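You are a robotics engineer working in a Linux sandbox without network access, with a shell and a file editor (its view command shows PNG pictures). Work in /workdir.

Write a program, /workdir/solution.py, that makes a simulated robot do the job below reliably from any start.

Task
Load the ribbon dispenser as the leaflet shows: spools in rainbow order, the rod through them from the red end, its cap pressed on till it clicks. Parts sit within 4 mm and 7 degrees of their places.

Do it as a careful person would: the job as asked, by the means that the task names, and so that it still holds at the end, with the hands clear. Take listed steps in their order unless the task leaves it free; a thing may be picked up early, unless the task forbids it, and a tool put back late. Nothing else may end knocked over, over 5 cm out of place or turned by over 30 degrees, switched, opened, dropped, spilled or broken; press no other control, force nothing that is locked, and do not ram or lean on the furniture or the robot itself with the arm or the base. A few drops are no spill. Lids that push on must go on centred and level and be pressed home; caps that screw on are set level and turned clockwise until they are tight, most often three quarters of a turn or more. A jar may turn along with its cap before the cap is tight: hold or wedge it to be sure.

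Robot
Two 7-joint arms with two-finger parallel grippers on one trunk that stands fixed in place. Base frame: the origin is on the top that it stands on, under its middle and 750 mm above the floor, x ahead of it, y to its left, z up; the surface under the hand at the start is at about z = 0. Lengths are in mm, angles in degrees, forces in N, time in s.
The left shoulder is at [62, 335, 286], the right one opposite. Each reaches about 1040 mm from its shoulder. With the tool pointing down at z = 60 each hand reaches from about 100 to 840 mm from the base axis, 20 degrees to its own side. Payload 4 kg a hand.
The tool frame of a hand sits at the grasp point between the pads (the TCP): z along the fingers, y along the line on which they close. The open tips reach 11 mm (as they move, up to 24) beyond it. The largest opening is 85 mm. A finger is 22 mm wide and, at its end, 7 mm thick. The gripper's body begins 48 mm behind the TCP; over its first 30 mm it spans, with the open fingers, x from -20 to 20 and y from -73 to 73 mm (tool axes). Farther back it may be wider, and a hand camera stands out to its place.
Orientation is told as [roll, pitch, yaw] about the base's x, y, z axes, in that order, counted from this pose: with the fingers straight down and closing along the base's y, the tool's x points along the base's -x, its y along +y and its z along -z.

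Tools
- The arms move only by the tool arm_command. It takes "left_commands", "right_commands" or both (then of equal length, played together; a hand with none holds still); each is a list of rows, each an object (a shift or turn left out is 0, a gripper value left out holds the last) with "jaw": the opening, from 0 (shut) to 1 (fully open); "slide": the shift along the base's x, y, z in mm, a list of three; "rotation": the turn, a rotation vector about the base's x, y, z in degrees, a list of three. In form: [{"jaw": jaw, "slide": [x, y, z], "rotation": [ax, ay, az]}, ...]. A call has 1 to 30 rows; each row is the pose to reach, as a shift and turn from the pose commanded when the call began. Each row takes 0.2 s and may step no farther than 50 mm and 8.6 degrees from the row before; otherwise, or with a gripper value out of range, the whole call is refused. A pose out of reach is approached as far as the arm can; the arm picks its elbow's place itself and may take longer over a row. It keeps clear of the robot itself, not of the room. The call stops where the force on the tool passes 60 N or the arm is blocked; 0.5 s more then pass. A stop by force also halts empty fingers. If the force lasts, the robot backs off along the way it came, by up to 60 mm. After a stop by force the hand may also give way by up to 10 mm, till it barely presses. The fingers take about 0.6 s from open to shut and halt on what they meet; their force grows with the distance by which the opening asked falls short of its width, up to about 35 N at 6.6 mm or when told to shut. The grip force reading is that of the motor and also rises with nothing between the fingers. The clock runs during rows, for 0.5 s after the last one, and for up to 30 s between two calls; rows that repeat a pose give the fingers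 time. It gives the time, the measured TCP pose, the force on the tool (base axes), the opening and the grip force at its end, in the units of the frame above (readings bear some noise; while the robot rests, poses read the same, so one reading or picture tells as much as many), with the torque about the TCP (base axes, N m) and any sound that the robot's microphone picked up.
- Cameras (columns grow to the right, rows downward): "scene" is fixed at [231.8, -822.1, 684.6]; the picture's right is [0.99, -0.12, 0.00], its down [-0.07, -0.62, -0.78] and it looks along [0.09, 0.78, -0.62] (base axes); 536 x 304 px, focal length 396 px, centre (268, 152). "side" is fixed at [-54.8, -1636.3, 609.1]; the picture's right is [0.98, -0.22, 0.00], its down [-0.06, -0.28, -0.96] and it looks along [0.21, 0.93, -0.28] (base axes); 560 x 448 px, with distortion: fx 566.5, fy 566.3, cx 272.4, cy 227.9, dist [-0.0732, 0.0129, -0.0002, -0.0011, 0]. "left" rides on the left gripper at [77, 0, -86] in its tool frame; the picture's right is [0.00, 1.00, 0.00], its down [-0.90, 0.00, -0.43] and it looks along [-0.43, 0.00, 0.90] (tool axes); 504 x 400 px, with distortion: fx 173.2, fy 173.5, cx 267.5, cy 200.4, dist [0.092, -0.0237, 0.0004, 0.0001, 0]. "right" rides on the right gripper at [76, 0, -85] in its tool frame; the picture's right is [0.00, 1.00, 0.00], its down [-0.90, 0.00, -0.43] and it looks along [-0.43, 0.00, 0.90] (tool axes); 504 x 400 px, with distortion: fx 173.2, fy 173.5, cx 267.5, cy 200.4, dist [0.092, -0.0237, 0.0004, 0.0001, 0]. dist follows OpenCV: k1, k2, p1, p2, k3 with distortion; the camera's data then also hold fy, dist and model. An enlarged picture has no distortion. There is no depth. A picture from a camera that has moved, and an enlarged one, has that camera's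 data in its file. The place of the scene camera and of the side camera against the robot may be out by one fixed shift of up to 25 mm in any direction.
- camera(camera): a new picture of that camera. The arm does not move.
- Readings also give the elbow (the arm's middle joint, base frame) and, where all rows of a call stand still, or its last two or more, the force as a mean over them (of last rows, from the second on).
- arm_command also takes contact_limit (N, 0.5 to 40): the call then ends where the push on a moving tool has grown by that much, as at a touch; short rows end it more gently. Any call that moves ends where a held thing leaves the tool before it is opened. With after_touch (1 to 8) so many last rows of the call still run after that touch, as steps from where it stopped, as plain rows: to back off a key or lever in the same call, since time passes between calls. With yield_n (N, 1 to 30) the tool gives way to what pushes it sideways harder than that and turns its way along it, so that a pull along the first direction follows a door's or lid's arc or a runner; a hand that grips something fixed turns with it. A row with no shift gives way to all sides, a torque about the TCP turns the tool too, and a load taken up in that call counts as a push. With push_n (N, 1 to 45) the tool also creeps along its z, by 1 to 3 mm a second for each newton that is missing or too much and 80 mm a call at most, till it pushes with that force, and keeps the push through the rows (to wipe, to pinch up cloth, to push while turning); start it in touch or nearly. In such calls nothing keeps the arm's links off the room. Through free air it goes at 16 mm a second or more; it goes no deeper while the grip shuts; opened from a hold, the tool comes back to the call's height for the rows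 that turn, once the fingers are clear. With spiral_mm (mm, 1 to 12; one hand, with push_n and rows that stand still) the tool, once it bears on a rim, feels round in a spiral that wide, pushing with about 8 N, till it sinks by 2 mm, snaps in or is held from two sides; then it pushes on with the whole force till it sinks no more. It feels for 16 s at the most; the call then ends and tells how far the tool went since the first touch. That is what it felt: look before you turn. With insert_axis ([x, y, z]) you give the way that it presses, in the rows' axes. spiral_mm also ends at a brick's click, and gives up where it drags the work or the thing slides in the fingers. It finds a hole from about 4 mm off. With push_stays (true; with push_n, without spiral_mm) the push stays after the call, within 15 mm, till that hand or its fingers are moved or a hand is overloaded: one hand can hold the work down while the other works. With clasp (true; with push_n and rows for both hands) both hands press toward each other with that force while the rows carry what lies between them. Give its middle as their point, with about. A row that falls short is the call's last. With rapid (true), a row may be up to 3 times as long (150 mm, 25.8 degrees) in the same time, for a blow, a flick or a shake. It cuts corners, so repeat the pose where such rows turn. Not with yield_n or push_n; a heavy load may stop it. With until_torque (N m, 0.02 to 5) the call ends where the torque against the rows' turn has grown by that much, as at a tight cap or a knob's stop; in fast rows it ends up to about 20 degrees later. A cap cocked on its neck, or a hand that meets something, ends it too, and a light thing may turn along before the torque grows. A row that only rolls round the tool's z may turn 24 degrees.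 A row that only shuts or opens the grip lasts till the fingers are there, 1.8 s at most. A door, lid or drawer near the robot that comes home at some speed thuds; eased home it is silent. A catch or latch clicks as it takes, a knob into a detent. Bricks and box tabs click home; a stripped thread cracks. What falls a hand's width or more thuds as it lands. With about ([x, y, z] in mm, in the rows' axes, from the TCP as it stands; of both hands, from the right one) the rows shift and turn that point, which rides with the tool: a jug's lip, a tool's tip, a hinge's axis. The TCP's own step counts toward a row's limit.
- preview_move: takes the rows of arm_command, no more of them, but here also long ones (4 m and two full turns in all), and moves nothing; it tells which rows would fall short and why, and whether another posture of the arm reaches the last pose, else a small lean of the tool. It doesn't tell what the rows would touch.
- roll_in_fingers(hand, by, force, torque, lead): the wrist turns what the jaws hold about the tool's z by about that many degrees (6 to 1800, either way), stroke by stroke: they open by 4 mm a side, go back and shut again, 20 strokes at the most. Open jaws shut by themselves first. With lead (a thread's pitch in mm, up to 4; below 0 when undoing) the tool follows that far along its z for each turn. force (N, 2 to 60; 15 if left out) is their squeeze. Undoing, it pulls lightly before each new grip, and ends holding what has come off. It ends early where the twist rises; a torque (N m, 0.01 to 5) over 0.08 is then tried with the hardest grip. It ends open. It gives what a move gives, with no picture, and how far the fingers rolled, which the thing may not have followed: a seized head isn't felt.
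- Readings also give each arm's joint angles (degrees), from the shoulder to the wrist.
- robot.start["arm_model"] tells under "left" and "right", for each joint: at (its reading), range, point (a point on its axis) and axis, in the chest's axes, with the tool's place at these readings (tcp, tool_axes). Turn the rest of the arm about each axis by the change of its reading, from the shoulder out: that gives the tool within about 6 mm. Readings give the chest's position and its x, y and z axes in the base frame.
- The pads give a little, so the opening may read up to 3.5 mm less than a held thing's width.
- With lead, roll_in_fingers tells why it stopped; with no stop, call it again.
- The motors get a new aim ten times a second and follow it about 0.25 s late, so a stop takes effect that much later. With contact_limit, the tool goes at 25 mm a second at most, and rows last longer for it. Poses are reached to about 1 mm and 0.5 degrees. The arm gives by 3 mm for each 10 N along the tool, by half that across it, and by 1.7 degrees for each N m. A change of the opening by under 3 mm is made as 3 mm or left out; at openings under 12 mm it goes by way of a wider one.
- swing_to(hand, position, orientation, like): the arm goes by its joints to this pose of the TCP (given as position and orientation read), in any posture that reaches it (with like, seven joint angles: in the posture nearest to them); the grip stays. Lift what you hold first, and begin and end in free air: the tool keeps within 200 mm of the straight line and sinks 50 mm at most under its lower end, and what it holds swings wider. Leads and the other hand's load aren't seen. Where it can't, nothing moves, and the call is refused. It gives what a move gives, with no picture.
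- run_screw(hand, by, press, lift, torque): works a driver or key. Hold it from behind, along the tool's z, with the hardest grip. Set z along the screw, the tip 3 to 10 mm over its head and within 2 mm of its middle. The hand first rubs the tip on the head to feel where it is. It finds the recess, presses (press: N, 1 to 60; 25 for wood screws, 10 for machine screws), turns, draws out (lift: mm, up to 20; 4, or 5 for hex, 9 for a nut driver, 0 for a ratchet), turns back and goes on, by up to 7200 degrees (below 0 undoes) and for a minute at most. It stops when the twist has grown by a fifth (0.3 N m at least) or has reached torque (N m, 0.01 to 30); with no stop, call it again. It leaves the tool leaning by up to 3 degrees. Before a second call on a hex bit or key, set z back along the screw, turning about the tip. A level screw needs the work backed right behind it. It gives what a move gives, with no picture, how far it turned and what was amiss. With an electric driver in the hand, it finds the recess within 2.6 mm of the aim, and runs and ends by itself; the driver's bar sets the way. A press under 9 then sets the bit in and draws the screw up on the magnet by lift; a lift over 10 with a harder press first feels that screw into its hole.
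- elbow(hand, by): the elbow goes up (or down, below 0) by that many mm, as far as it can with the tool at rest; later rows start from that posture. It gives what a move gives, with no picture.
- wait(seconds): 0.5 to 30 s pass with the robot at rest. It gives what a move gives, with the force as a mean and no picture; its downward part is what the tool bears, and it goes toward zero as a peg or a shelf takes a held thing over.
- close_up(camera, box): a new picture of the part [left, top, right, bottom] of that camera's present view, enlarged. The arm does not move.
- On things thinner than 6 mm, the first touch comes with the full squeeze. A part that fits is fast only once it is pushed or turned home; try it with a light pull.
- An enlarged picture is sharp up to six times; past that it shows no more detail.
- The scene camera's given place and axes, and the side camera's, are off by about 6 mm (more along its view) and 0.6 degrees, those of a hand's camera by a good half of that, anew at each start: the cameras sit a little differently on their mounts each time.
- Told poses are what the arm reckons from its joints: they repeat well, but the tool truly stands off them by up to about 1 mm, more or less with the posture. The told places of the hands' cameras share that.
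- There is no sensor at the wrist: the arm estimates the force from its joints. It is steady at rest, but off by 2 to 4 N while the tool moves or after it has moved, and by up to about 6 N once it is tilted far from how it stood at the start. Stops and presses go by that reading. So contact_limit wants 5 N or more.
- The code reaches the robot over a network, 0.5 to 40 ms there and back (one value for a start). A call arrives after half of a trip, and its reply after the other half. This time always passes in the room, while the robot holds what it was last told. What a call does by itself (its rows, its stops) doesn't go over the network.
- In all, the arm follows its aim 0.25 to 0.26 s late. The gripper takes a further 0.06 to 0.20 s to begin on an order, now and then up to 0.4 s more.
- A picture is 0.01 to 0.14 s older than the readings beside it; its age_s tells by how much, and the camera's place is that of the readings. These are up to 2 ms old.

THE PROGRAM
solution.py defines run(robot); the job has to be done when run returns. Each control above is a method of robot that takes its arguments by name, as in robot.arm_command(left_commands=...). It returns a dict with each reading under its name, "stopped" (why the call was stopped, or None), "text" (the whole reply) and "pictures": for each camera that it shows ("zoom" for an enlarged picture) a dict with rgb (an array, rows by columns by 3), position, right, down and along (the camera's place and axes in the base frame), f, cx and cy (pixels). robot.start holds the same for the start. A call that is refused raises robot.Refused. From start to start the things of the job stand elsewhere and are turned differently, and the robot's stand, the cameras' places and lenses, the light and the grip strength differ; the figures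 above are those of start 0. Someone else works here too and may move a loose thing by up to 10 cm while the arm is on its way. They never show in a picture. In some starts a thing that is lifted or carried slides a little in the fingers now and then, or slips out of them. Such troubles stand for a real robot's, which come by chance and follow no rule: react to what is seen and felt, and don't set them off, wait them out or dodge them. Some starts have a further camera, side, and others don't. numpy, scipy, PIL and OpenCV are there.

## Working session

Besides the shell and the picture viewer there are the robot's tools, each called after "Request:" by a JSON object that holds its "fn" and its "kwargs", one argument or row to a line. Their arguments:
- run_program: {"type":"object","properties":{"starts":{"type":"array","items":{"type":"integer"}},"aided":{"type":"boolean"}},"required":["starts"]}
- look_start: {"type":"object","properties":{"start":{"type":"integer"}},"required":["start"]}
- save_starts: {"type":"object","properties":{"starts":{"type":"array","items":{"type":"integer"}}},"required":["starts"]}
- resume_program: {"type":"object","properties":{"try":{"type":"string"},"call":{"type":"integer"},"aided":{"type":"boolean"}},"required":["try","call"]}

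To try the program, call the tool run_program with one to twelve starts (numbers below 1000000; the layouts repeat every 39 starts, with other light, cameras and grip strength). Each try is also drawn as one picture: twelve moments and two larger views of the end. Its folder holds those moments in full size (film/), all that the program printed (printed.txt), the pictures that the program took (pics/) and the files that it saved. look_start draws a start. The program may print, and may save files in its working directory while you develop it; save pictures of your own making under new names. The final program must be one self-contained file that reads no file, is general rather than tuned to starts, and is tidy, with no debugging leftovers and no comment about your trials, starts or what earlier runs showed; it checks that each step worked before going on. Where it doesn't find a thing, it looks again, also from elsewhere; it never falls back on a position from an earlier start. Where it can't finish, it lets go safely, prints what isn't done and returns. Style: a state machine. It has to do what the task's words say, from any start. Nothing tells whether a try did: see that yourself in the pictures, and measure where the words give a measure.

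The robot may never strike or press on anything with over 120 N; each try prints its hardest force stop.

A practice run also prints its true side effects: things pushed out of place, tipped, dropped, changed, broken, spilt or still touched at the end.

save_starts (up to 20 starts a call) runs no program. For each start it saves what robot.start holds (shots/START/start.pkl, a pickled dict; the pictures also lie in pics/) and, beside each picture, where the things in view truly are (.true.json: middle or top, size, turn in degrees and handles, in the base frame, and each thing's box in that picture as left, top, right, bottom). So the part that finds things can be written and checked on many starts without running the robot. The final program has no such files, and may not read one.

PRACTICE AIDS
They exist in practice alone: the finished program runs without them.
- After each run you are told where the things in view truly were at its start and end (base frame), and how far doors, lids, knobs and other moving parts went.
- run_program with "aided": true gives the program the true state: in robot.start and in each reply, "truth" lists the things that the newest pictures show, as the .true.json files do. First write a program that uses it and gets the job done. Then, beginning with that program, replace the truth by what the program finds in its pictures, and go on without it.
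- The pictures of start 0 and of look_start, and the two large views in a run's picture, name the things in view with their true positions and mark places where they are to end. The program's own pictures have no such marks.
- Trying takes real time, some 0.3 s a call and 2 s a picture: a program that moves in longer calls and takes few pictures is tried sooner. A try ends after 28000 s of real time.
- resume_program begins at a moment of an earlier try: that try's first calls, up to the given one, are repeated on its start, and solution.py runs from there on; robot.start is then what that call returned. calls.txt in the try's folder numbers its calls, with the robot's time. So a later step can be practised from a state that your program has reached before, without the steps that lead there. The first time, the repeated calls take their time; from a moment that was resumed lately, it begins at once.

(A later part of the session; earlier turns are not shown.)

View /workdir/tmp/m.png

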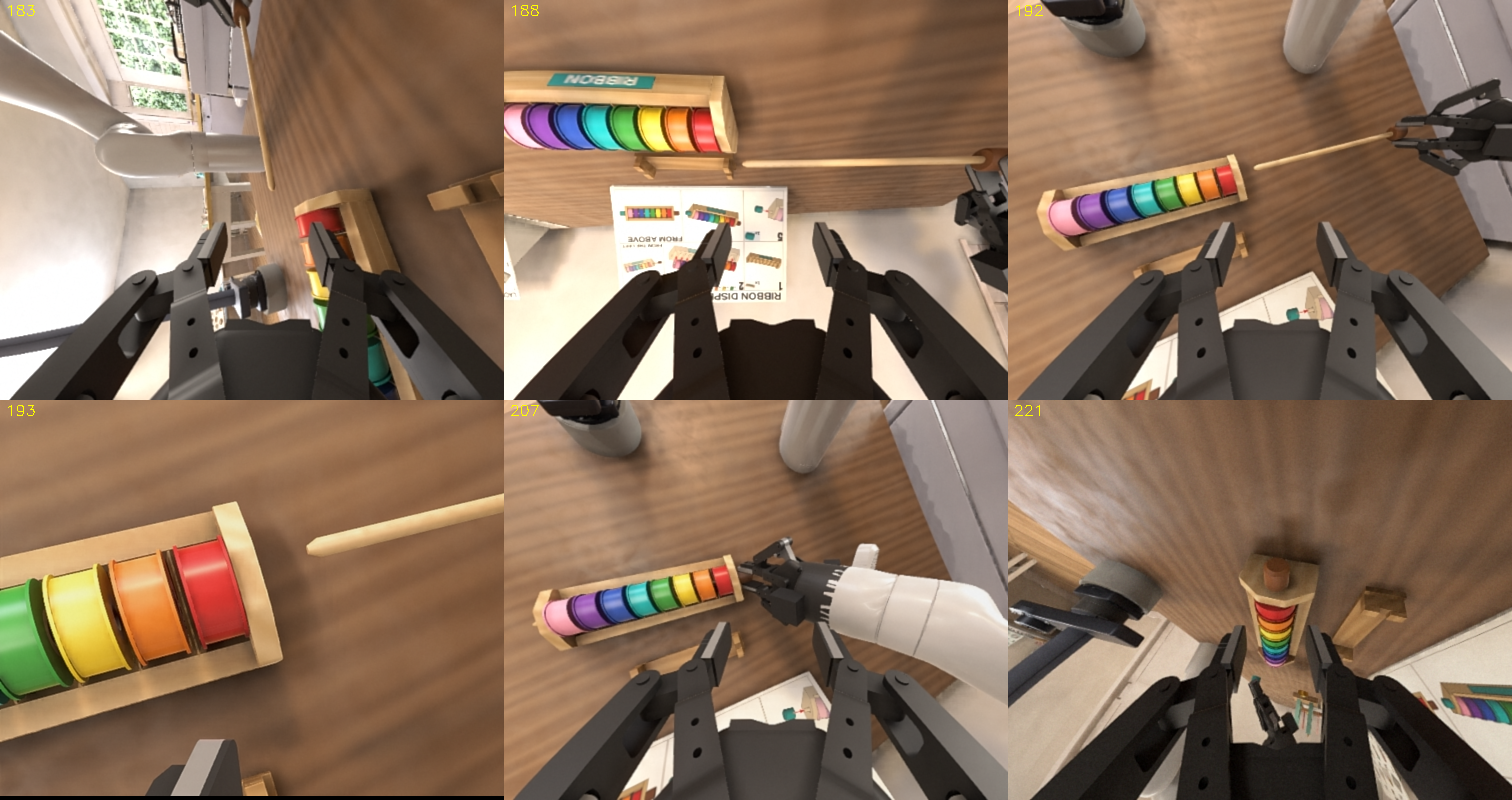

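```bash
cd /workdir && wc -l src/* && cat build.sh && cat src/a_shapes.py src/b_picture.py
```

```text
   265 src/a_shapes.py
   268 src/b_picture.py
   124 src/c_finding.py
   201 src/d_arms.py
   302 src/e_planner.py
   375 src/f_eyes.py
   259 src/g_tactics.py
   369 src/h_job.py
  2163 total
#!/bin/bash
# build.sh [extra files]: concatenates the parts into solution.py
cd /workdir; cat src/[a-z]_*.py "$@" > solution.py; python -c "import ast;ast.parse(open('solution.py').read())"; wc -l solution.py
"""Loads the ribbon dispenser: eight spools in rainbow order, the rod, then its cap.

The hand cameras find and measure every part by fitting its outline. A planner with
a model of both arms picks the grasps, postures and paths. Job is the state machine.
Lengths are in mm, angles in degrees, poses are 4 x 4 matrices in the base frame.
"""
from collections import Counter, namedtuple
from contextlib import suppress
from copy import copy
from functools import cached_property, lru_cache
from itertools import product

import cv2
import numpy as np
from scipy import ndimage
from scipy.optimize import least_squares
from scipy.sparse.csgraph import dijkstra
from scipy.spatial import ConvexHull
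from scipy.spatial.distance import cdist
from scipy.spatial.transform import Rotation

RAINBOW = ("red", "orange", "yellow", "green", "teal", "blue", "purple", "pink")
X, Y, Z = np.eye(3)


class Setback(Exception):
    """A step did not work out; the state machine looks again and retries."""


# ------------------------------------------------------------------ geometry

def unit(vectors):
    return vectors / np.maximum(np.linalg.norm(vectors, axis=-1, keepdims=True), 1e-9)


def turn(degrees):
    """The rotation matrix of a rotation vector."""
    return Rotation.from_rotvec(degrees, degrees=True).as_matrix()


def make_pose(position=(0, 0, 0), rotation=np.eye(3)):
    pose = np.tile(np.eye(4), (*np.shape(position)[:-1], 1, 1))
    pose[..., :3, :3], pose[..., :3, 3] = rotation, position
    return pose


def aimed(position, axis, hint=X):
    """A pose whose z lies along the axis and whose x is as near the hint as can be."""
    z = unit(np.asarray(axis, float))
    side = np.cross(z, hint)
    y = unit(side if np.linalg.norm(side) > 1e-3 else np.cross(z, np.roll(hint, 1)))
    return make_pose(position, np.column_stack([np.cross(y, z), y, z]))


def shifted(pose, by):
    moved = np.array(pose)
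    moved[..., :3, 3] += by
    return moved


def placed(pose, points):
    """Points of a frame, or of a stack of frames, told in the outer frame."""
    return np.asarray(points) @ np.swapaxes(pose[..., :3, :3], -1, -2) + pose[..., None, :3, 3]


def local(pose, points):
    return (np.asarray(points) - pose[:3, 3]) @ pose[:3, :3]


def difference(start, end):
    """The shift and the rotation vector that lead from one pose to another."""
    rotation = Rotation.from_matrix(end[:3, :3] @ start[:3, :3].T)
    return end[:3, 3] - start[:3, 3], rotation.as_rotvec(degrees=True)


def distance(a, b):
    return float(np.linalg.norm(a[:3, 3] - b[:3, 3]))


def angle(a, b):
    return float(np.degrees(np.arccos(np.clip(unit(a) @ unit(b), -1, 1))))


def circle(radius, z, count=16):
    t = np.linspace(0, 2 * np.pi, count, endpoint=False)
    return np.column_stack([radius * np.cos(t), radius * np.sin(t), np.full(count, z)])


def lattice(xs, ys, zs):
    return np.array(list(product(xs, ys, zs)), float)


def grid(corner, counts, step):
    """Spots on the table, in rows along x and columns along y."""
    return np.dstack([np.indices(counts).transpose(1, 2, 0) * step + corner, np.zeros(counts)])


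def inside_hull(corners, spots, border):
    """Which spots lie, seen from above, within a border round the corners' hull."""
    sides = ConvexHull(corners[:, :2], qhull_options="QJ").equations
    return (spots[..., :2] @ sides[:, :2].T + sides[:, 2]).max(axis=-1) < border


def balls(centres, radius):
    centres = np.atleast_2d(centres)
    return np.column_stack([centres, np.full(len(centres), radius)])


def stroke(start, end, spacing=4.0):
    """Points along a straight edge, each followed by the edge's direction."""
    start, end = np.asarray(start, float), np.asarray(end, float)
    count = max(2, int(np.linalg.norm(end - start) / spacing))
    points = start + np.outer((np.arange(count) + 0.5) / count, end - start)
    return np.hstack([points, np.tile(unit(end - start), (count, 1))])


def hoop(radius, z, count):
    """Points along a circular edge, each followed by the edge's direction."""
    points = circle(radius, z, count)
    return np.hstack([points, unit(np.cross(Z, points))])


# -------------------------------------------------------------------- shapes

class Shape:
    """Convex pieces, sharp edges, round sides (r0, z0, r1, z1) and a filling of balls.

    Coloured rings (radius, z, outward, upward) give painted spots and the way they face.
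    Marks are circles on the end faces, which count only where these are well in view.
    """

    def __init__(self, pieces, edges=(), barrels=(), filling=None, rings=(), marks=()):
        self.corners = np.vstack(pieces)
        self.planes = [np.unique(ConvexHull(piece).equations.round(4), axis=0) for piece in pieces]
        self.edges, self.marks, self.barrels, self.filling = list(edges), marks, barrels, filling
        self.paint = np.array([circle(*ring[:2]) for ring in rings]).reshape(-1, 3)
        self.facing = np.array([circle(*ring[2:]) for ring in rings]).reshape(-1, 3)

    def outline(self, eye):
        """The edges and the silhouette lines for an eye given in the shape's frame."""
        lines = self.edges + [mark for mark in self.marks
                              if unit(eye - mark[0, 2] * Z)[2] * np.sign(mark[0, 2]) > 0.25]
        heading, away = np.arctan2(eye[1], eye[0]), np.hypot(eye[0], eye[1])
        for r0, z0, r1, z1 in self.barrels:
            grazing = (r0 + (r1 - r0) * (eye[2] - z0) / (z1 - z0)) / max(away, 1e-6)
            if abs(grazing) < 0.95:
                for t in heading + np.arccos(grazing) * np.array([-1, 1]):
                    out = np.array([np.cos(t), np.sin(t), 0])
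                    lines.append(stroke(out * r0 + Z * z0, out * r1 + Z * z1,
                                        np.clip(abs(z1 - z0) / 10, 0.7, 4)))
        return np.vstack(lines)


def drum(*rims):
    return np.vstack([circle(radius, z, 24) for radius, z in rims])


SPOOL_RADIUS, SPOOL_HALF = 25.0, 11.0
SPOOL = Shape([drum((24.7, -11), (24.7, 11))], [hoop(24.7, z, 48) for z in (-11, 11)],
              marks=[hoop(radius, z, count) for z in (-11, 11) for radius, count in ((11, 32), (6.5, 16))],
              filling=np.vstack([balls(circle(15, z, 8), 11) for z in (-2, 2)]),
              rings=[(24, z, 1, 0) for z in (-5, 0, 5)]
              + [(radius, 11 * side, 0, side) for radius in (16, 20) for side in (-1, 1)])

# The cap's z points from its opening to its closed top.
CAP_RADIUS, CAP_HALF = 12.0, 12.5
CAP = Shape([drum((12, -12.5), (12, 9.5), (9, 12.5))],
            [hoop(9, 12.5, 32), hoop(12, 9.5, 32), hoop(12, -12.5, 32)],
            [(12, -12.5, 12, 9.5)], balls([[0, 0, -3], [0, 0, 3]], 14),
            [(12, -5, 1, 0), (12, 3, 1, 0), (5, 12.5, 0, 1), (9, -12.5, 0, -1)])

# The rod's origin is the middle of its knob and its z points to its tip.
KNOB_HALF, ROD_TIP, ROD_REST_HEIGHT = 13.5, 268.5, 28.0
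ROD = Shape([drum((9, -13.5), (12, -10.5), (12, 12), (10.5, 13.5)),
             drum((4, 13.5), (4, 263.5), (1.5, ROD_TIP))],
            [hoop(9, -13.5, 20), hoop(10.5, 13.5, 20), hoop(1.5, ROD_TIP, 10)],
            [(12, -10.5, 12, 12), (4, 14, 4, 263.5), (4, 263.5, 1.5, ROD_TIP)],
            np.vstack([balls([0, 0, 0], 15), balls(lattice([0], [0], range(20, 269, 8)), 5)]))
KNOB = Shape([drum((9, -13.5), (12, -10.5), (12, 12), (10.5, 13.5))],
             [hoop(9, -13.5, 20), hoop(10.5, 13.5, 20)], [(12, -10.5, 12, 12)])

# The rest's origin is the middle of its underside; its x points to the rod's tip.
ROD_REST = Shape([lattice((-85, 85), (-20, 20), (0, 30))])
REST_FROM_KNOB = 112.5

# The dispenser's x runs from the red end to the pink end; its label faces -y.
END_OUTSIDE, END_INSIDE, SIDE_OUTSIDE, SIDE_INSIDE = 120.5, 108.5, 40.0, 26.3
HOLE_HEIGHT, SEAT_HEIGHT, WALL_HEIGHT = 39.4, 39.0, 30.5
DIVIDERS = np.arange(-3, 4) * 27.6
SLOTS = np.convolve([-END_INSIDE - 0.5, *DIVIDERS, END_INSIDE + 0.5], (0.5, 0.5), "valid")


def dispenser_shape():
    gable = [(-40, 1.5), (-40, 39.5), (-14, 57.4), (14, 57.4), (40, 39.5), (40, 1.5)]
    pieces = [lattice((-END_INSIDE, END_INSIDE), (-SIDE_OUTSIDE, SIDE_OUTSIDE), (0, WALL_HEIGHT))]
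    edges = [stroke((x + face, -25, WALL_HEIGHT), (x + face, 25, WALL_HEIGHT), 6)
             for x in DIVIDERS for face in (-0.5, 0.5)]
    for side in (-1, 1):
        faces = side * END_INSIDE, side * END_OUTSIDE
        pieces.append(np.array([(x, y, z) for x in faces for y, z in gable], float))
        for x in faces:
            edges += [stroke((x, *a), (x, *b), 2.5) for a, b in zip(gable[1:4], gable[2:5])]
            edges.append(hoop(6.5, x, 16)[:, [2, 0, 1, 5, 3, 4]] + (0, 0, HOLE_HEIGHT, 0, 0, 0))
        edges += [stroke((faces[1], *gable[a]), (faces[1], *gable[b]))
                  for a, b in ((0, 1), (4, 5), (5, 0))]
        edges += [stroke((-END_INSIDE, side * y, z), (END_INSIDE, side * y, z), 6) for y, z in
                  ((SIDE_INSIDE, WALL_HEIGHT), (SIDE_OUTSIDE, WALL_HEIGHT), (SIDE_OUTSIDE, 1.5))]
    filling = np.vstack([balls(lattice(np.linspace(-105, 105, 9), (-24, 24), (19,)), 19),
                         balls(lattice(np.linspace(-100, 100, 9), (0,), (40,)), 27)])
    return Shape(pieces, edges, filling=filling)


DISPENSER = dispenser_shape()

# The leaflet's origin is the middle of its lower edge; it leans back along y.
LEAFLET_HALF, LEAFLET_LEAN, LEAFLET_DEPTH, LEAFLET_HEIGHT = 210, 134, 193, 265
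LEAFLET = Shape(
    [np.vstack([lattice((-LEAFLET_HALF, LEAFLET_HALF), (0, LEAFLET_DEPTH), (0,)),
                lattice((-LEAFLET_HALF, LEAFLET_HALF), (LEAFLET_LEAN, LEAFLET_DEPTH),
                        (LEAFLET_HEIGHT,))])],
    [stroke((-LEAFLET_HALF, 0, 0), (LEAFLET_HALF, 0, 0), 8)]
    + [stroke((x, 0, 0), (x, LEAFLET_LEAN, LEAFLET_HEIGHT), 8)
       for x in (-LEAFLET_HALF, LEAFLET_HALF)])

SHAPES = {"dispenser": DISPENSER, "rod": ROD, "knob": KNOB, "rod rest": ROD_REST,
          "cap": CAP, "leaflet": LEAFLET, **dict.fromkeys(RAINBOW, SPOOL)}

# Where each part belongs, in the dispenser's frame.
HOMES = {"rod": aimed((-END_OUTSIDE - KNOB_HALF, 0, HOLE_HEIGHT), X, Z),
         "cap": aimed((END_OUTSIDE + CAP_HALF, 0, HOLE_HEIGHT), X, Z),
         **{name: aimed((x, 0, SEAT_HEIGHT), X, Z) for name, x in zip(RAINBOW, SLOTS)}}


class Thing:
    def __init__(self, name, pose):
        self.name, self.shape, self.pose = name, SHAPES[name], pose

    @property
    def position(self):
        return self.pose[:3, 3]

    @property
    def axis(self):
        return self.pose[:3, 2]

    def distances(self, points):
        """A lower bound of each point's distance from the thing, below zero inside it."""
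        points = local(self.pose, points)
        return np.min([(points @ planes[:, :3].T + planes[:, 3]).max(axis=-1)
                       for planes in self.shape.planes], axis=0)

    def hides(self, eye, points, skin=0.4):
        """Which points the thing covers from the eye; its outermost skin does not count."""
        eye, points = local(self.pose, eye), local(self.pose, points)
        hidden = np.zeros(len(points), bool)
        for planes in self.shape.planes:
            height = points @ planes[:, :3].T + planes[:, 3] + skin
            rate = (eye - points) @ planes[:, :3].T
            crossing = -height / np.where(np.abs(rate) < 1e-9, 1e-9, rate)
            enters = np.where(rate < 0, crossing, 0).max(axis=1)
            leaves = np.where(rate >= 0, crossing, 1).min(axis=1)
            hidden |= np.maximum(enters, 0) < np.minimum(leaves, 1)
        return hidden


# ------------------------------------------------------------------ pictures

# A colour is told by its chroma (log red/green, log blue/green): the hue, how far
# the hue may stray, the least and greatest strength, and the least brightness.
Colour = namedtuple("Colour", "hue spread weakest strongest darkest")
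COLOURS = {"red": Colour(-8, 17, 0.5, 9, -0.9), "orange": Colour(-55, 13, 0.65, 9, 0.1),
           "yellow": Colour(-86, 13, 0.25, 9, -0.1), "green": Colour(-128, 24, 0.35, 9, -1.2),
           "teal": Colour(182, 22, 0.35, 9, -1.2), "blue": Colour(112, 28, 0.28, 9, -1.2),
           "purple": Colour(50, 20, 0.5, 9, -1.2), "pink": Colour(10, 28, 0.12, 0.55, -0.3)}
TABLE_CHROMA = np.array([0.29, -0.28])


class Lens:
    """What is learnt about one camera: its colour cast and how it sits off its told pose."""

    def __init__(self):
        self.cast, self.table_brightness, self.offset = np.zeros(2), 5.0, np.zeros(6)


def camera_pose(data):
    axes = np.column_stack([data["right"], data["down"], data["along"]])
    return make_pose(data["position"], Rotation.from_matrix(axes).as_matrix())


class Picture:
    """One picture with its camera's geometry and the robot's balls at that moment."""

    def __init__(self, data, lens, robot_balls):
        self.rgb, self.lens, self.robot_balls = np.asarray(data["rgb"]), lens, robot_balls
        self.size = np.array(self.rgb.shape[1::-1])
        self.focal = np.array([data["f"], data.get("fy", data["f"])], float)
        self.centre = np.array([data["cx"], data["cy"]], float)
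        self.bend = np.array(data.get("dist", np.zeros(5)), float)
        self.told, self.correction = camera_pose(data), np.eye(4)

    def pose(self, offset=None):
        offset = self.lens.offset if offset is None else offset
        return self.correction @ self.told @ make_pose(offset[:3], turn(offset[3:]))

    @property
    def eye(self):
        return self.pose()[:3, 3]

    def project(self, points, offset=None):
        """Pixels of points; those behind the camera or far out of view go off the picture."""
        seen = local(self.pose(offset), points)
        x, y = (seen[..., i] / np.maximum(seen[..., 2], 1e-6) for i in (0, 1))
        square = np.minimum(x * x + y * y, 3.5)
        k1, k2, p1, p2, k3 = self.bend
        gain = 1 + square * (k1 + square * (k2 + square * k3))
        x, y = np.clip(x, -9, 9), np.clip(y, -9, 9)
        bent = np.stack([x * gain + 2 * p1 * x * y + p2 * (square + 2 * x * x),
                         y * gain + 2 * p2 * x * y + p1 * (square + 2 * y * y)], axis=-1)
        return np.where(seen[..., 2:] > 1, bent * self.focal + self.centre - 0.5, -1e4)

    def rays(self, pixels):
        bent = (np.atleast_2d(pixels) + 0.5 - self.centre) / self.focal
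        flat = cv2.undistortPoints(bent[:, None], np.eye(3), self.bend)[:, 0]
        return unit(np.column_stack([flat, np.ones(len(flat))])) @ self.pose()[:3, :3].T

    def on_level(self, pixels, height):
        rays = self.rays(pixels)
        return self.eye + rays * (height - self.eye[2]) / np.minimum(rays[:, 2:], -1e-3)

    def scale(self, point):
        """Pixels per mm at a point."""
        return self.focal[0] / max(local(self.pose(), point)[2], 30.0)

    @cached_property
    def robot_range(self):
        """For every fourth pixel, how far away the robot is, where it is in view."""
        columns, rows = np.meshgrid(*(np.arange(1.5, n + 2, 4) for n in self.size))
        rays = self.rays(np.column_stack([columns.ravel(), rows.ravel()])).astype(np.float32)
        centres, radii = self.robot_balls[:, :3] - self.eye, self.robot_balls[:, 3]
        away = np.linalg.norm(centres, axis=1)
        apart = away > radii + 25
        along = rays @ centres[apart].T.astype(np.float32)
        hit = along > np.sqrt(away[apart] ** 2 - (radii[apart] + 1.5) ** 2)
        ranges = np.where(hit, along, 1e6).min(axis=1).reshape(rows.shape)
        return cv2.erode(ranges.astype(np.float32), np.ones((3, 3)))

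    def in_frame(self, pixels, border=2):
        return np.all((pixels >= border) & (pixels < self.size - 1 - border), axis=-1)

    def shows(self, points, things=()):
        """Which points lie in view, covered neither by the robot nor by the things."""
        pixels = self.project(points)
        seen = self.in_frame(pixels)
        cells = (pixels[seen] // 4).astype(int)
        seen[seen] = (self.robot_range[cells[:, 1], cells[:, 0]]
                      > np.linalg.norm(points[seen] - self.eye, axis=1))
        for thing in things:
            seen[seen] = ~thing.hides(self.eye, points[seen])
        return seen

    @cached_property
    def logs(self):
        return np.log(cv2.GaussianBlur(self.rgb.astype(np.float32), (0, 0), 0.7) + 8)

    @cached_property
    def tones(self):
        """Per pixel: the two chroma values, and the brightness against the table's."""
        chroma = self.logs[..., ::2] - self.logs[..., 1:2] - self.lens.cast
        brightness = self.logs.max(axis=2) - self.lens.table_brightness
        return np.dstack([chroma, brightness]).astype(np.float32)

    @cached_property
    def shades(self):
        """The picture in which edges are measured."""
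        return np.sqrt(cv2.GaussianBlur(self.rgb.astype(np.float32), (0, 0), 0.7) + 8)

    @cached_property
    def edge_field(self):
        """Per pixel, the direction of the edge as a doubled angle, scaled by its clarity."""
        gx, gy = (cv2.Sobel(self.shades, cv2.CV_32F, *order) / 8 for order in ((1, 0), (0, 1)))
        xx, yy, xy = (gx * gx).sum(axis=2), (gy * gy).sum(axis=2), (gx * gy).sum(axis=2)
        return np.dstack([xx - yy, 2 * xy]) / (xx + yy + 0.3 ** 2)[..., None]

    def sample(self, image, points):
        return lookup(image, self.project(points))

    def balance(self):
        """Learns the lens's colour cast from the table in front of the robot."""
        spots = lattice(range(100, 600, 10), range(-450, 450, 10), (0,))
        logs = self.sample(self.logs, spots[self.shows(spots)])
        chroma = logs[:, ::2] - logs[:, 1:2]
        wood = np.linalg.norm(chroma - TABLE_CHROMA, axis=1) < 0.2
        if wood.sum() > 50:
            self.lens.cast = np.median(chroma[wood], axis=0) - TABLE_CHROMA
            self.lens.table_brightness = np.median(logs[wood].max(axis=1))


def lookup(image, pixels):
    """The image's values at pixels of any array shape, interpolated."""
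    flat = np.asarray(pixels, np.float32).reshape(-1, 2)
    padded = np.zeros((len(flat) // 512 + 1, 512, 2), np.float32)
    padded.reshape(-1, 2)[:len(flat)] = flat
    values = cv2.remap(image, padded, None, cv2.INTER_LINEAR, borderMode=cv2.BORDER_REPLICATE)
    return values.reshape(-1, *image.shape[2:])[:len(flat)].reshape(
        pixels.shape[:-1] + image.shape[2:])


def hue_and_strength(tones):
    return (np.degrees(np.arctan2(tones[..., 1], tones[..., 0])),
            np.hypot(tones[..., 0], tones[..., 1]))


def has_colour(tones, name, shaded=False):
    colour = COLOURS["teal" if name == "cap" else name]
    hue, strength = hue_and_strength(tones)
    match = ((np.abs((hue - colour.hue + 180) % 360 - 180) < colour.spread * (1.3 if shaded else 1))
             & (strength > colour.weakest))
    if shaded:
        return match
    return match & (strength < colour.strongest) & (tones[..., 2] > colour.darkest)


def is_wood(tones):
    hue, strength = hue_and_strength(tones)
    return (hue > -68) & (hue < -28) & (strength > 0.29) & (tones[..., 2] > -1.0)


# ----------------------------------------------------------- fitting outlines

Fit = namedtuple("Fit", "pose quality count")


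def moved_by(pose, twist):
    """The pose shifted and turned about its origin by a twist in base axes."""
    return make_pose(pose[:3, 3] + twist[:3], turn(twist[3:]) @ pose[:3, :3])


def freedoms(shifts=(), turns=()):
    """The twists by which a fit may vary a pose; their sizes are the expected errors."""
    return np.array([[*v, 0, 0, 0] for v in shifts] + [[0, 0, 0, *v] for v in turns], float)


def traced(picture, thing, twists, covers):
    """The thing's visible outline: pixels, edge normals and pixel motion per twist."""
    outline = thing.shape.outline(local(thing.pose, picture.eye))
    points, tangents = placed(thing.pose, outline[:, :3]), outline[:, 3:] @ thing.pose[:3, :3].T
    if covers is None:
        seen = picture.in_frame(picture.project(points)) & ~thing.hides(picture.eye, points)
    else:
        seen = picture.shows(points, [thing, *covers])
    points, tangents = points[seen], tangents[seen]
    pixels = picture.project(points)
    normals = unit(picture.project(points + 0.1 * tangents) - pixels)[:, ::-1] * (-1, 1)
    speeds = twists[:, None, :3] + np.cross(np.radians(twists[:, None, 3:]), points - thing.position)
    return pixels, normals, (picture.project(points + 0.01 * speeds) - pixels) / 0.01


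def alignment(field, pixels, normals):
    """How clearly an edge with the given normal runs through each pixel, from -1 to 1."""
    (nx, ny), found = normals.T, lookup(field, pixels)
    return found[..., 0] * (nx * nx - ny * ny) + found[..., 1] * 2 * nx * ny


def best_twist(pictures, traces, freedom_count):
    """Searches, from coarse to fine, for the mix of twists that lays the outline on edges."""
    rng = np.random.default_rng(0)
    mixes = rng.uniform(-1, 1, (1200, freedom_count))
    mixes[0] = 0
    for spread in (0.14, 0.07, 0.035, 0.02):
        scores = np.zeros(len(mixes))
        for picture, (pixels, normals, motion) in zip(pictures, traces):
            if len(pixels):
                few = slice(None, None, len(pixels) // 200 + 1)
                blur = max(0.6, 0.6 * spread * np.linalg.norm(motion, axis=2).mean(axis=1).max())
                field = cv2.GaussianBlur(picture.edge_field, (0, 0), blur)
                moved = pixels[few] + np.tensordot(mixes, motion[:, few], 1)
                scores += alignment(field, moved, normals[few]).mean(axis=1) * len(pixels)
        best = mixes[np.argsort(-scores)[:20]]
        mixes = np.vstack([best, np.repeat(best, 20, 0) + rng.normal(0, spread, (400, freedom_count))])
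    return best[0]


def edge_offsets(picture, pixels, normals, reach):
    """How far along each normal the nearest clear edge lies, and how clear it is."""
    steps = np.linspace(-2 * reach, 2 * reach, 33)
    line = pixels[:, None] + steps[:, None] * normals[:, None]
    profile = sum(lookup(picture.shades, line + k * normals[:, None, ::-1] * (-1, 1))
                  for k in (-1, 0, 1)) / 3
    slope = np.linalg.norm(np.gradient(profile, steps, axis=1), axis=2)
    slope = cv2.GaussianBlur(slope, (7, 1), 0.5 / (steps[1] - steps[0]))
    before, at, after = slope[:, :-2], slope[:, 1:-1], slope[:, 2:]
    clarity = np.where((at >= before) & (at > after), at ** 2 / (at ** 2 + 0.25 ** 2), 0)
    best = np.arange(len(pixels)), (clarity * np.sqrt(at)
                                    * np.exp(-(steps[1:-1] / reach) ** 2)).argmax(axis=1)
    vertex = (after - before)[best] / np.maximum(2 * (2 * at - before - after)[best], 1e-6)
    return steps[1:-1][best[1]] + np.clip(vertex, -1, 1) * (steps[1] - steps[0]), clarity[best]


def fit_outline(pictures, name, pose, twists, covers=(), search=True):
    """Fits a thing's outline to the pictures' edges.

    Covers are the things that may hide it; None means that it is in the camera's own
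    fingers. The quality tells how much of the outline lies along clear edges.
    """
    thing, total = Thing(name, pose), np.zeros(len(twists))
    if search:
        traces = [traced(picture, thing, twists, covers) for picture in pictures]
        total = best_twist(pictures, traces, len(twists))
    for width in (1.6, 1.2, 0.9, 0.7, 0.7):
        thing.pose = moved_by(pose, total @ twists)
        rows, misses, weights, matches = [], [], [], []
        for picture in pictures:
            pixels, normals, motion = traced(picture, thing, twists, covers)
            if len(pixels):
                reach = width * max(1.4, picture.scale(thing.position) * 0.8)
                offsets, clarity = edge_offsets(picture, pixels, normals, reach)
                rows.append((motion * normals).sum(axis=2).T / reach)
                misses.append(offsets / reach)
                weights.append(clarity)
                found = pixels + offsets.clip(-reach, reach)[:, None] * normals
                matches.append(alignment(picture.edge_field, found, normals))
        if sum(map(len, rows)) < 15:
            return Fit(pose, 0.0, 0)
        rows, misses, weights = np.vstack(rows), np.concatenate(misses), np.concatenate(weights)
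        step = np.zeros(len(twists))
        for _ in range(4):
            trust = weights / (1 + ((misses - rows @ step) / 0.5) ** 2) ** 2
            step = np.linalg.solve((rows.T * trust) @ rows + np.eye(len(step)),
                                   (rows.T * trust) @ misses - total)
        total = total + step
    return Fit(moved_by(pose, total @ twists), float(np.concatenate(matches).mean()), len(misses))
```

```bash
cd /workdir && cat src/c_finding.py src/d_arms.py
```

```text
# ------------------------------------------------------------- finding things

# Patterns are patches (x from, x to, y from, y to, weight) in a thing's own frame.
PATTERNS = {
    "dispenser": [(-120, 120, -40, 40, 0.2), (-120, 120, -40, -26, 0.15), (-120, 120, 26, 40, 0.15),
                  (-120, 120, -62, -46, -0.15), (-120, 120, 46, 62, -0.15),
                  (-148, -128, -40, 40, -0.1), (128, 148, -40, 40, -0.1)],
    "rod": [(15, 195, -4, 4, 0.4), (195, 266, -4, 4, 0.3), (15, 195, -36, -8, -0.15),
            (15, 195, 8, 36, -0.15), (200, 266, -20, -8, -0.1), (200, 266, 8, 20, -0.1),
            (-12, 10, -10, 10, -0.12), (272, 292, -5, 5, -0.08)]}
SEARCH_STEP = 4.0
SEARCH_AREA = grid((-200, -660), (312, 300), SEARCH_STEP)


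def best_places(name, image, count=3):
    """The upright poses, with their scores, at which a thing's pattern fits a top view best."""
    step, spots = SEARCH_STEP, SEARCH_AREA
    radius = int(np.abs(PATTERNS[name]).max() * 1.08 / step)
    across = (np.indices((2 * radius + 1,) * 2).transpose(1, 2, 0) - radius) * step
    yaws, scores = np.arange(0, 180 if name == "dispenser" else 360, 3), []
    for yaw in yaws:
        x, y = np.moveaxis(across @ turn(yaw * Z)[:2, :2], 2, 0)
        kernel = np.zeros(x.shape, np.float32)
        for x0, x1, y0, y1, weight in PATTERNS[name]:
            patch = ((np.minimum(x - x0, x1 - x) / step + 0.5).clip(0, 1)
                     * (np.minimum(y - y0, y1 - y) / step + 0.5).clip(0, 1))
            kernel += weight * patch / patch.sum()
        scores.append(cv2.filter2D(image, -1, kernel, borderType=cv2.BORDER_CONSTANT))
    best, turned, places = np.max(scores, axis=0), np.argmax(scores, axis=0), []
    for _ in range(count):
        cell = np.unravel_index(best.argmax(), best.shape)
        places.append((best[cell], make_pose(spots[cell], turn(yaws[turned[cell]] * Z))))
        best[np.linalg.norm(spots - spots[cell], axis=2) < 50] = -1
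    return places


def pale_wood_view(pictures, height, covers):
    """A top view of how much paler and yellower than the table each spot at that height is."""
    spots = SEARCH_AREA + height * Z
    total, weights = np.zeros((2, *spots.shape[:2]), np.float32)
    for picture in pictures:
        seen = picture.shows(spots.reshape(-1, 3), covers).reshape(total.shape)
        tones = picture.sample(picture.tones, spots[seen])
        wood = is_wood(tones) & ~has_colour(tones, "orange")
        pale = 0.6 * tones[:, 2] - 6 * (tones[:, 0] + tones[:, 1])
        pale = np.where(wood, pale - np.median(pale[wood]) if wood.any() else 0, 0)
        weight = np.linalg.norm(spots[seen] - picture.eye, axis=1) ** -4
        total[seen] += weight * 1e10 * pale.clip(-0.4, 1.2)
        weights[seen] += weight * 1e10
    return total / np.maximum(weights, 0.01)


def radius_of(name):
    return CAP_RADIUS if name == "cap" else SPOOL_RADIUS


def blobs(picture, name):
    """The middles of the patches in a thing's colour that are about as big as it on the table."""
    mask = has_colour(picture.tones, name).astype(np.uint8)
    mask = cv2.morphologyEx(mask, cv2.MORPH_OPEN, np.ones((2, 2)))
    _, _, stats, middles = cv2.connectedComponentsWithStats(mask)
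    found = []
    for area, middle in zip(stats[1:, cv2.CC_STAT_AREA], middles[1:] - 0.5):
        point = picture.on_level(middle, 17)[0]
        full = np.pi * (radius_of(name) * picture.scale(point)) ** 2
        if max(0.15 * full, 10) < area < 5 * full and picture.shows(point[None])[0]:
            found.append((abs(np.log(area / full)), tuple(middle)))
    return [np.array(middle) for _, middle in sorted(found)[:6]]


def colour_share(picture, thing, covers):
    """The share of a spool or of the cap that shows its colour; None if little is in view."""
    points = placed(thing.pose, thing.shape.paint)
    facing = (unit(picture.eye - points) * (thing.shape.facing @ thing.pose[:3, :3].T)).sum(axis=1)
    points = points[facing > 0.3]
    seen = picture.shows(points, covers)
    if seen.sum() < max(8, 0.25 * len(points)):
        return None
    return has_colour(picture.sample(picture.tones, points[seen]), thing.name, shaded=True).mean()


def stands_out(picture, thing, covers):
    """Whether a spool or the cap shows its colour, and a ring round it does not."""
    ring = placed(aimed(thing.position, picture.eye - thing.position),
                  circle(radius_of(thing.name) + 12, 0, 24))
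    around = has_colour(picture.sample(picture.tones, ring), thing.name).mean()
    return (colour_share(picture, thing, covers) or 0) > 0.6 and around < 0.2


def resting_poses(picture, name, pixel, heights=()):
    """How a spool or the cap at a pixel may lie: poses, with the freedoms of their fits.

    The first is the way it was laid out; at the given heights it may lie in any way.
    """
    def at(height):
        return picture.on_level(pixel, height)[0]

    half, ways = (CAP_HALF, 2) if name == "cap" else (SPOOL_HALF, 1)
    slide = [9 * X, 9 * Y]
    poses = [(aimed(at(half), up), freedoms(slide)) for up in (Z, -Z)[:ways]]
    poses += [(aimed(at(radius_of(name)), axis), freedoms(slide, [18 * Z]))
              for axis in circle(1, 0, 12)[:6 * ways]]
    for height, axis in product(heights, [Z, *circle(1, 0, 8)[:4 * ways], *circle(1, 1, 6)]):
        pose = aimed(at(height), axis)
        poses.append((pose, freedoms(9 * np.eye(3), 24 * pose[:3, :2].T)))
    return poses


def label_evidence(pictures, pose, covers):
    """Above zero if the dispenser's label is seen where this pose has it, below if opposite.

    The label, teal with white letters, lacks the redness of the wood.
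    """
    evidence = 0.0
    for picture, side in product(pictures, (-1, 1)):
        points = placed(pose, lattice(range(-44, 45, 4), (side * SIDE_OUTSIDE,), (12, 17, 22)))
        facing = unit(picture.eye - points.mean(axis=0)) @ pose[:3, 1] * side
        seen = picture.shows(points, covers)
        if facing * picture.scale(points.mean(axis=0)) > 0.15 and seen.sum() > 25:
            share = (picture.sample(picture.tones, points[seen])[:, 0] < 0.1).mean()
            evidence -= side * seen.mean() * (1.0 if share > 0.6 else -0.4 if share < 0.1 else 0.0)
    return evidence


# ---------------------------------------------------------------------- arms

TOOL_DOWN = np.diag([-1.0, 1.0, -1.0])
FULL_GAP, FINGER_HALF = 85.0, 11.0
MAST = np.vstack([balls(lattice((0,), (0,), (20, 60, 100)), 48),
                  balls(lattice((-90, -45, 0, 15), (0,), (130,)), 42),
                  balls(135 * Z + np.outer(range(40, 760, 40), (-0.255, 0, 0.967)), 28),
                  balls((-190, 0, 880), 130)])


def finger_reach(gap):
    """How far the fingertips stand beyond the TCP at an opening."""
    return np.sqrt(57.5 ** 2 - (gap / 2 - 5.5) ** 2) - 33


@lru_cache(maxsize=None)
def hand_balls(gap):
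    """Balls that fill the fingers, the gripper, its camera and the wrist, in the tool frame."""
    half, tip = gap / 2, finger_reach(gap)
    knuckle = np.array([0, half + 8, tip - 43])
    finger = np.vstack([
        balls(lattice((-8, 0, 8), (half + 3.3,), tip - np.array([3, 10, 18, 27])), 3.6),
        balls(lattice((-2, 2), (half + 7,), tip - np.array([12, 21, 30])), 6.5),
        balls(np.linspace((0, half + 22, tip - 48), (0, 45 + half / 3, -78), 3), 15),
        balls(lattice((-9, 9), (0,), (0,)) + knuckle, 10), balls((0, 30, -75), 21)])
    body = np.vstack([balls(lattice((0,), (-10, 10), (-70,)), 23), balls((0, 0, -105), 39),
                      balls(lattice((0,), (0,), range(-135, -320, -35)), 46),
                      balls(lattice((83,), (-8, 8), (-99,)), 23), balls((55, 0, -115), 18),
                      balls(lattice((58,), (-25, 0, 25), (-154,)), 29),
                      balls(lattice((-38,), (0,), (-92, -112)), 20)])
    return np.vstack([finger, finger * (1, -1, 1, 1), body])


def placed_balls(pose, filling):
    centres = placed(pose, filling[:, :3])
    return np.concatenate([centres, np.broadcast_to(filling[:, 3:], (*centres.shape[:-1], 1))], -1)


def ball_gaps(sets, others):
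    """For each set of balls, the gap to the nearest of the other balls."""
    flat = sets.reshape(-1, 4)
    gaps = (cdist(flat[:, :3], others[:, :3]) - others[:, 3]).min(axis=1) - flat[:, 3]
    return gaps.reshape(len(sets), -1).min(axis=1)


class Chain:
    """The kinematics of one arm, for stacks of postures."""

    def __init__(self, model, chest):
        self.told, self.limits = np.array(model["at"]), np.array(model["range"]).T
        self.points = placed(chest, [*model["point"], model["tcp"]])
        self.axes = unit(np.array(model["axis"]) @ chest[:3, :3].T)
        self.tool = Rotation.from_matrix(chest[:3, :3] @ np.array(model["tool_axes"]).T).as_matrix()
        (pose,), (joints,), (axes,) = self.forward(np.zeros((1, 7)))
        self.signs, self.upright = np.sign(axes[:, 1] + axes[:, 2]), pose[:3, :3]
        self.shoulder = np.array([*joints[0, :2], joints[1, 2]])
        self.lengths = np.diff([*joints[1::2, 2], pose[2, 3]])
        self.column = balls(np.linspace(self.shoulder * (1, 1, 0.05), self.shoulder, 8), 50)

    def forward(self, postures):
        """The tool's poses, and the joints' places and axes."""
        change = np.radians(postures - self.told)[..., None, None]
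        rotation = np.tile(np.eye(3), (len(postures), 1, 1))
        point, joints, axes = np.tile(self.points[0], (len(postures), 1)), [], []
        for j, axis in enumerate(self.axes):
            joints.append(point)
            axes.append(rotation @ axis)
            cross = np.cross(np.eye(3), axis)
            rotation = rotation @ (np.eye(3) + np.sin(change[:, j]) * cross
                                   + (1 - np.cos(change[:, j])) * (cross @ cross))
            point = point + rotation @ (self.points[j + 1] - self.points[j])
        return make_pose(point, rotation @ self.tool), np.stack(joints, 1), np.stack(axes, 1)

    def follow(self, postures, poses, steps=4):
        """The nearest postures that give the poses, and which of them get there."""
        for _ in range(steps):
            now, joints, axes = self.forward(postures)
            twist = np.cross(now[:, :3, :3], poses[:, :3, :3], axis=1).sum(axis=2) / 2
            miss = np.hstack([(poses - now)[:, :3, 3] / 300, twist])
            effect = np.concatenate([np.cross(axes, now[:, None, :3, 3] - joints) / 300, axes], 2)
            square = effect.transpose(0, 2, 1) @ effect + 1e-3 * np.eye(6)
            postures = postures + np.degrees(effect @ np.linalg.solve(square, miss[..., None]))[..., 0]
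        return postures, np.linalg.norm(miss, axis=1) < 0.01

    def solve(self, poses):
        """Postures for the poses: their pose's index, their elbow's swivel, their angles."""
        upper, fore, hand = self.lengths
        swivels = np.arange(-80, 81, 20)
        index, swivel = np.repeat(np.arange(len(poses)), len(swivels)), np.tile(swivels, len(poses))
        reach = poses[index, :3, 3] - hand * poses[index, :3, 2] - self.shoulder
        span = np.linalg.norm(reach, axis=1, keepdims=True).clip(upper - fore + 1, upper + fore - 1)
        along = (upper ** 2 - fore ** 2 + span ** 2) / (2 * span)
        side = unit(np.cross(Z, reach))
        lean = np.radians(swivel)[:, None]
        out = np.cos(lean) * np.cross(unit(reach), side) + np.sin(lean) * side
        first = unit(along * unit(reach) + np.sqrt(upper ** 2 - along ** 2) * out)
        second = unit(reach - upper * first)
        hinge = unit(np.cross(first, second))
        frames = [np.stack([np.cross(hinge, z), hinge, z], axis=2) for z in (first, second)]
        wrist = frames[1].transpose(0, 2, 1) @ poses[index, :3, :3] @ self.upright.T
        bend = np.degrees(np.arccos((first * second).sum(axis=1, keepdims=True).clip(-1, 1)))
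        postures = np.vstack([np.hstack([a, bend, b]) for a, b in
                              product(self.ball_joint(frames[0]), self.ball_joint(wrist))])
        postures = (postures * self.signs + 180) % 360 - 180
        fit = self.leeway(postures).min(axis=1) > 3
        return np.tile(index, 4)[fit], np.tile(swivel, 4)[fit], postures[fit]

    @staticmethod
    def ball_joint(r):
        """Both sets of turns about z, y and z that make each rotation."""
        turns = np.degrees(np.column_stack([np.arctan2(r[:, 1, 2], r[:, 0, 2]),
                                            np.arccos(r[:, 2, 2].clip(-1, 1)),
                                            np.arctan2(r[:, 2, 1], -r[:, 2, 0])]))
        return turns, turns * (1, -1, 1) + (180, 0, 180)

    def leeway(self, postures):
        return np.minimum(postures - self.limits[0], self.limits[1] - postures)

    def link_balls(self, joints):
        """Balls along the upper arm and the forearm."""
        share = np.linspace(0, 1, 8)[1:, None]
        centres = np.concatenate([joints[:, a, None] * (1 - share) + joints[:, b, None] * share
                                  for a, b in ((1, 3), (3, 5))], axis=1)
        return np.concatenate([centres, np.full((*centres.shape[:2], 1), 52.0)], axis=2)


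class Arm:
    """One arm: its readings, what it holds, and its plain moves."""

    def __init__(self, robot, name):
        self.robot, self.name, self.other, self.lens = robot, name, None, Lens()
        start = robot.start
        chest = make_pose(start["chest position"], np.array(start["chest axes"]).T)
        self.chain = Chain(start["arm_model"][name], chest)
        self.read(start)
        self.mount = np.linalg.inv(self.pose) @ camera_pose(start["pictures"][name])
        self.load = None   # the held thing, with its pose in the tool frame
        self.claim = None  # the balls of the space that it needs while it may not be sent away

    def read(self, reply):
        tilt = Rotation.from_euler("xyz", reply[f"{self.name}_orientation"], degrees=True)
        self.pose = make_pose(reply[f"{self.name}_position"], tilt.as_matrix() @ TOOL_DOWN)
        self.posture = np.array(reply[f"{self.name}_joint angles"], float)
        self.force = np.array(reply[f"{self.name}_force"], float)
        self.gap = float(np.clip(reply[f"{self.name}_finger_gap"], 0, FULL_GAP))

    def take_in(self, reply):
        self.read(reply)
        self.other.read(reply)
        return reply

    @property
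    def carried(self):
        return Thing(self.load.name, self.pose @ self.load.pose)

    def hold(self, pose):
        """Notes where the load is now."""
        self.load = Thing(self.load.name, np.linalg.inv(self.pose) @ pose)

    def filling(self):
        """The balls of the hand and of its load, in the tool frame."""
        return hand_filling(self.gap, self.load)

    def body(self, postures=None, filling=None):
        """The balls of the links and the hand, for each posture."""
        poses, joints, _ = self.chain.forward(self.posture[None] if postures is None else postures)
        hands = placed_balls(poses, self.filling() if filling is None else filling)
        return np.concatenate([self.chain.link_balls(joints), hands], axis=1)

    def command(self, rows, **limits):
        return self.take_in(self.robot.arm_command(**{f"{self.name}_commands": rows}, **limits))

    def glide(self, pose, step=30.0, **limits):
        """Moves the tool straight to a pose and returns the reply."""
        shift, twist = difference(self.pose, pose)
        count = int(min(max(np.linalg.norm(shift) / step, np.linalg.norm(twist) / 6), 28)) + 1
        shares = [*(np.arange(count) + 1) / count, 1.0]
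        return self.command([{"slide": (shift * share).tolist(), "rotation": (twist * share).tolist()}
                             for share in shares], **limits)

    def move(self, *poses, **limits):
        """Moves the tool straight to each pose in turn; it is not meant to touch anything."""
        for pose in poses:
            if self.glide(pose, **limits)["stopped"] or distance(self.pose, pose) > 8:
                raise Setback(f"the {self.name} hand was held up")

    def set_gap(self, gap):
        self.command([{"jaw": float(np.clip(gap / FULL_GAP, 0, 1))}] * 2)

    def swing(self, posture):
        pose = self.chain.forward(posture[None])[0][0]
        tilt = Rotation.from_matrix(pose[:3, :3] @ TOOL_DOWN).as_euler("xyz", degrees=True)
        return self.take_in(self.robot.swing_to(hand=self.name, position=pose[:3, 3].tolist(),
                                                orientation=tilt.tolist(), like=posture.tolist()))


def hand_filling(gap, load=None):
    hand = hand_balls(round(gap))
    return hand if load is None else np.vstack([hand, placed_balls(load.pose, load.shape.filling)])
```

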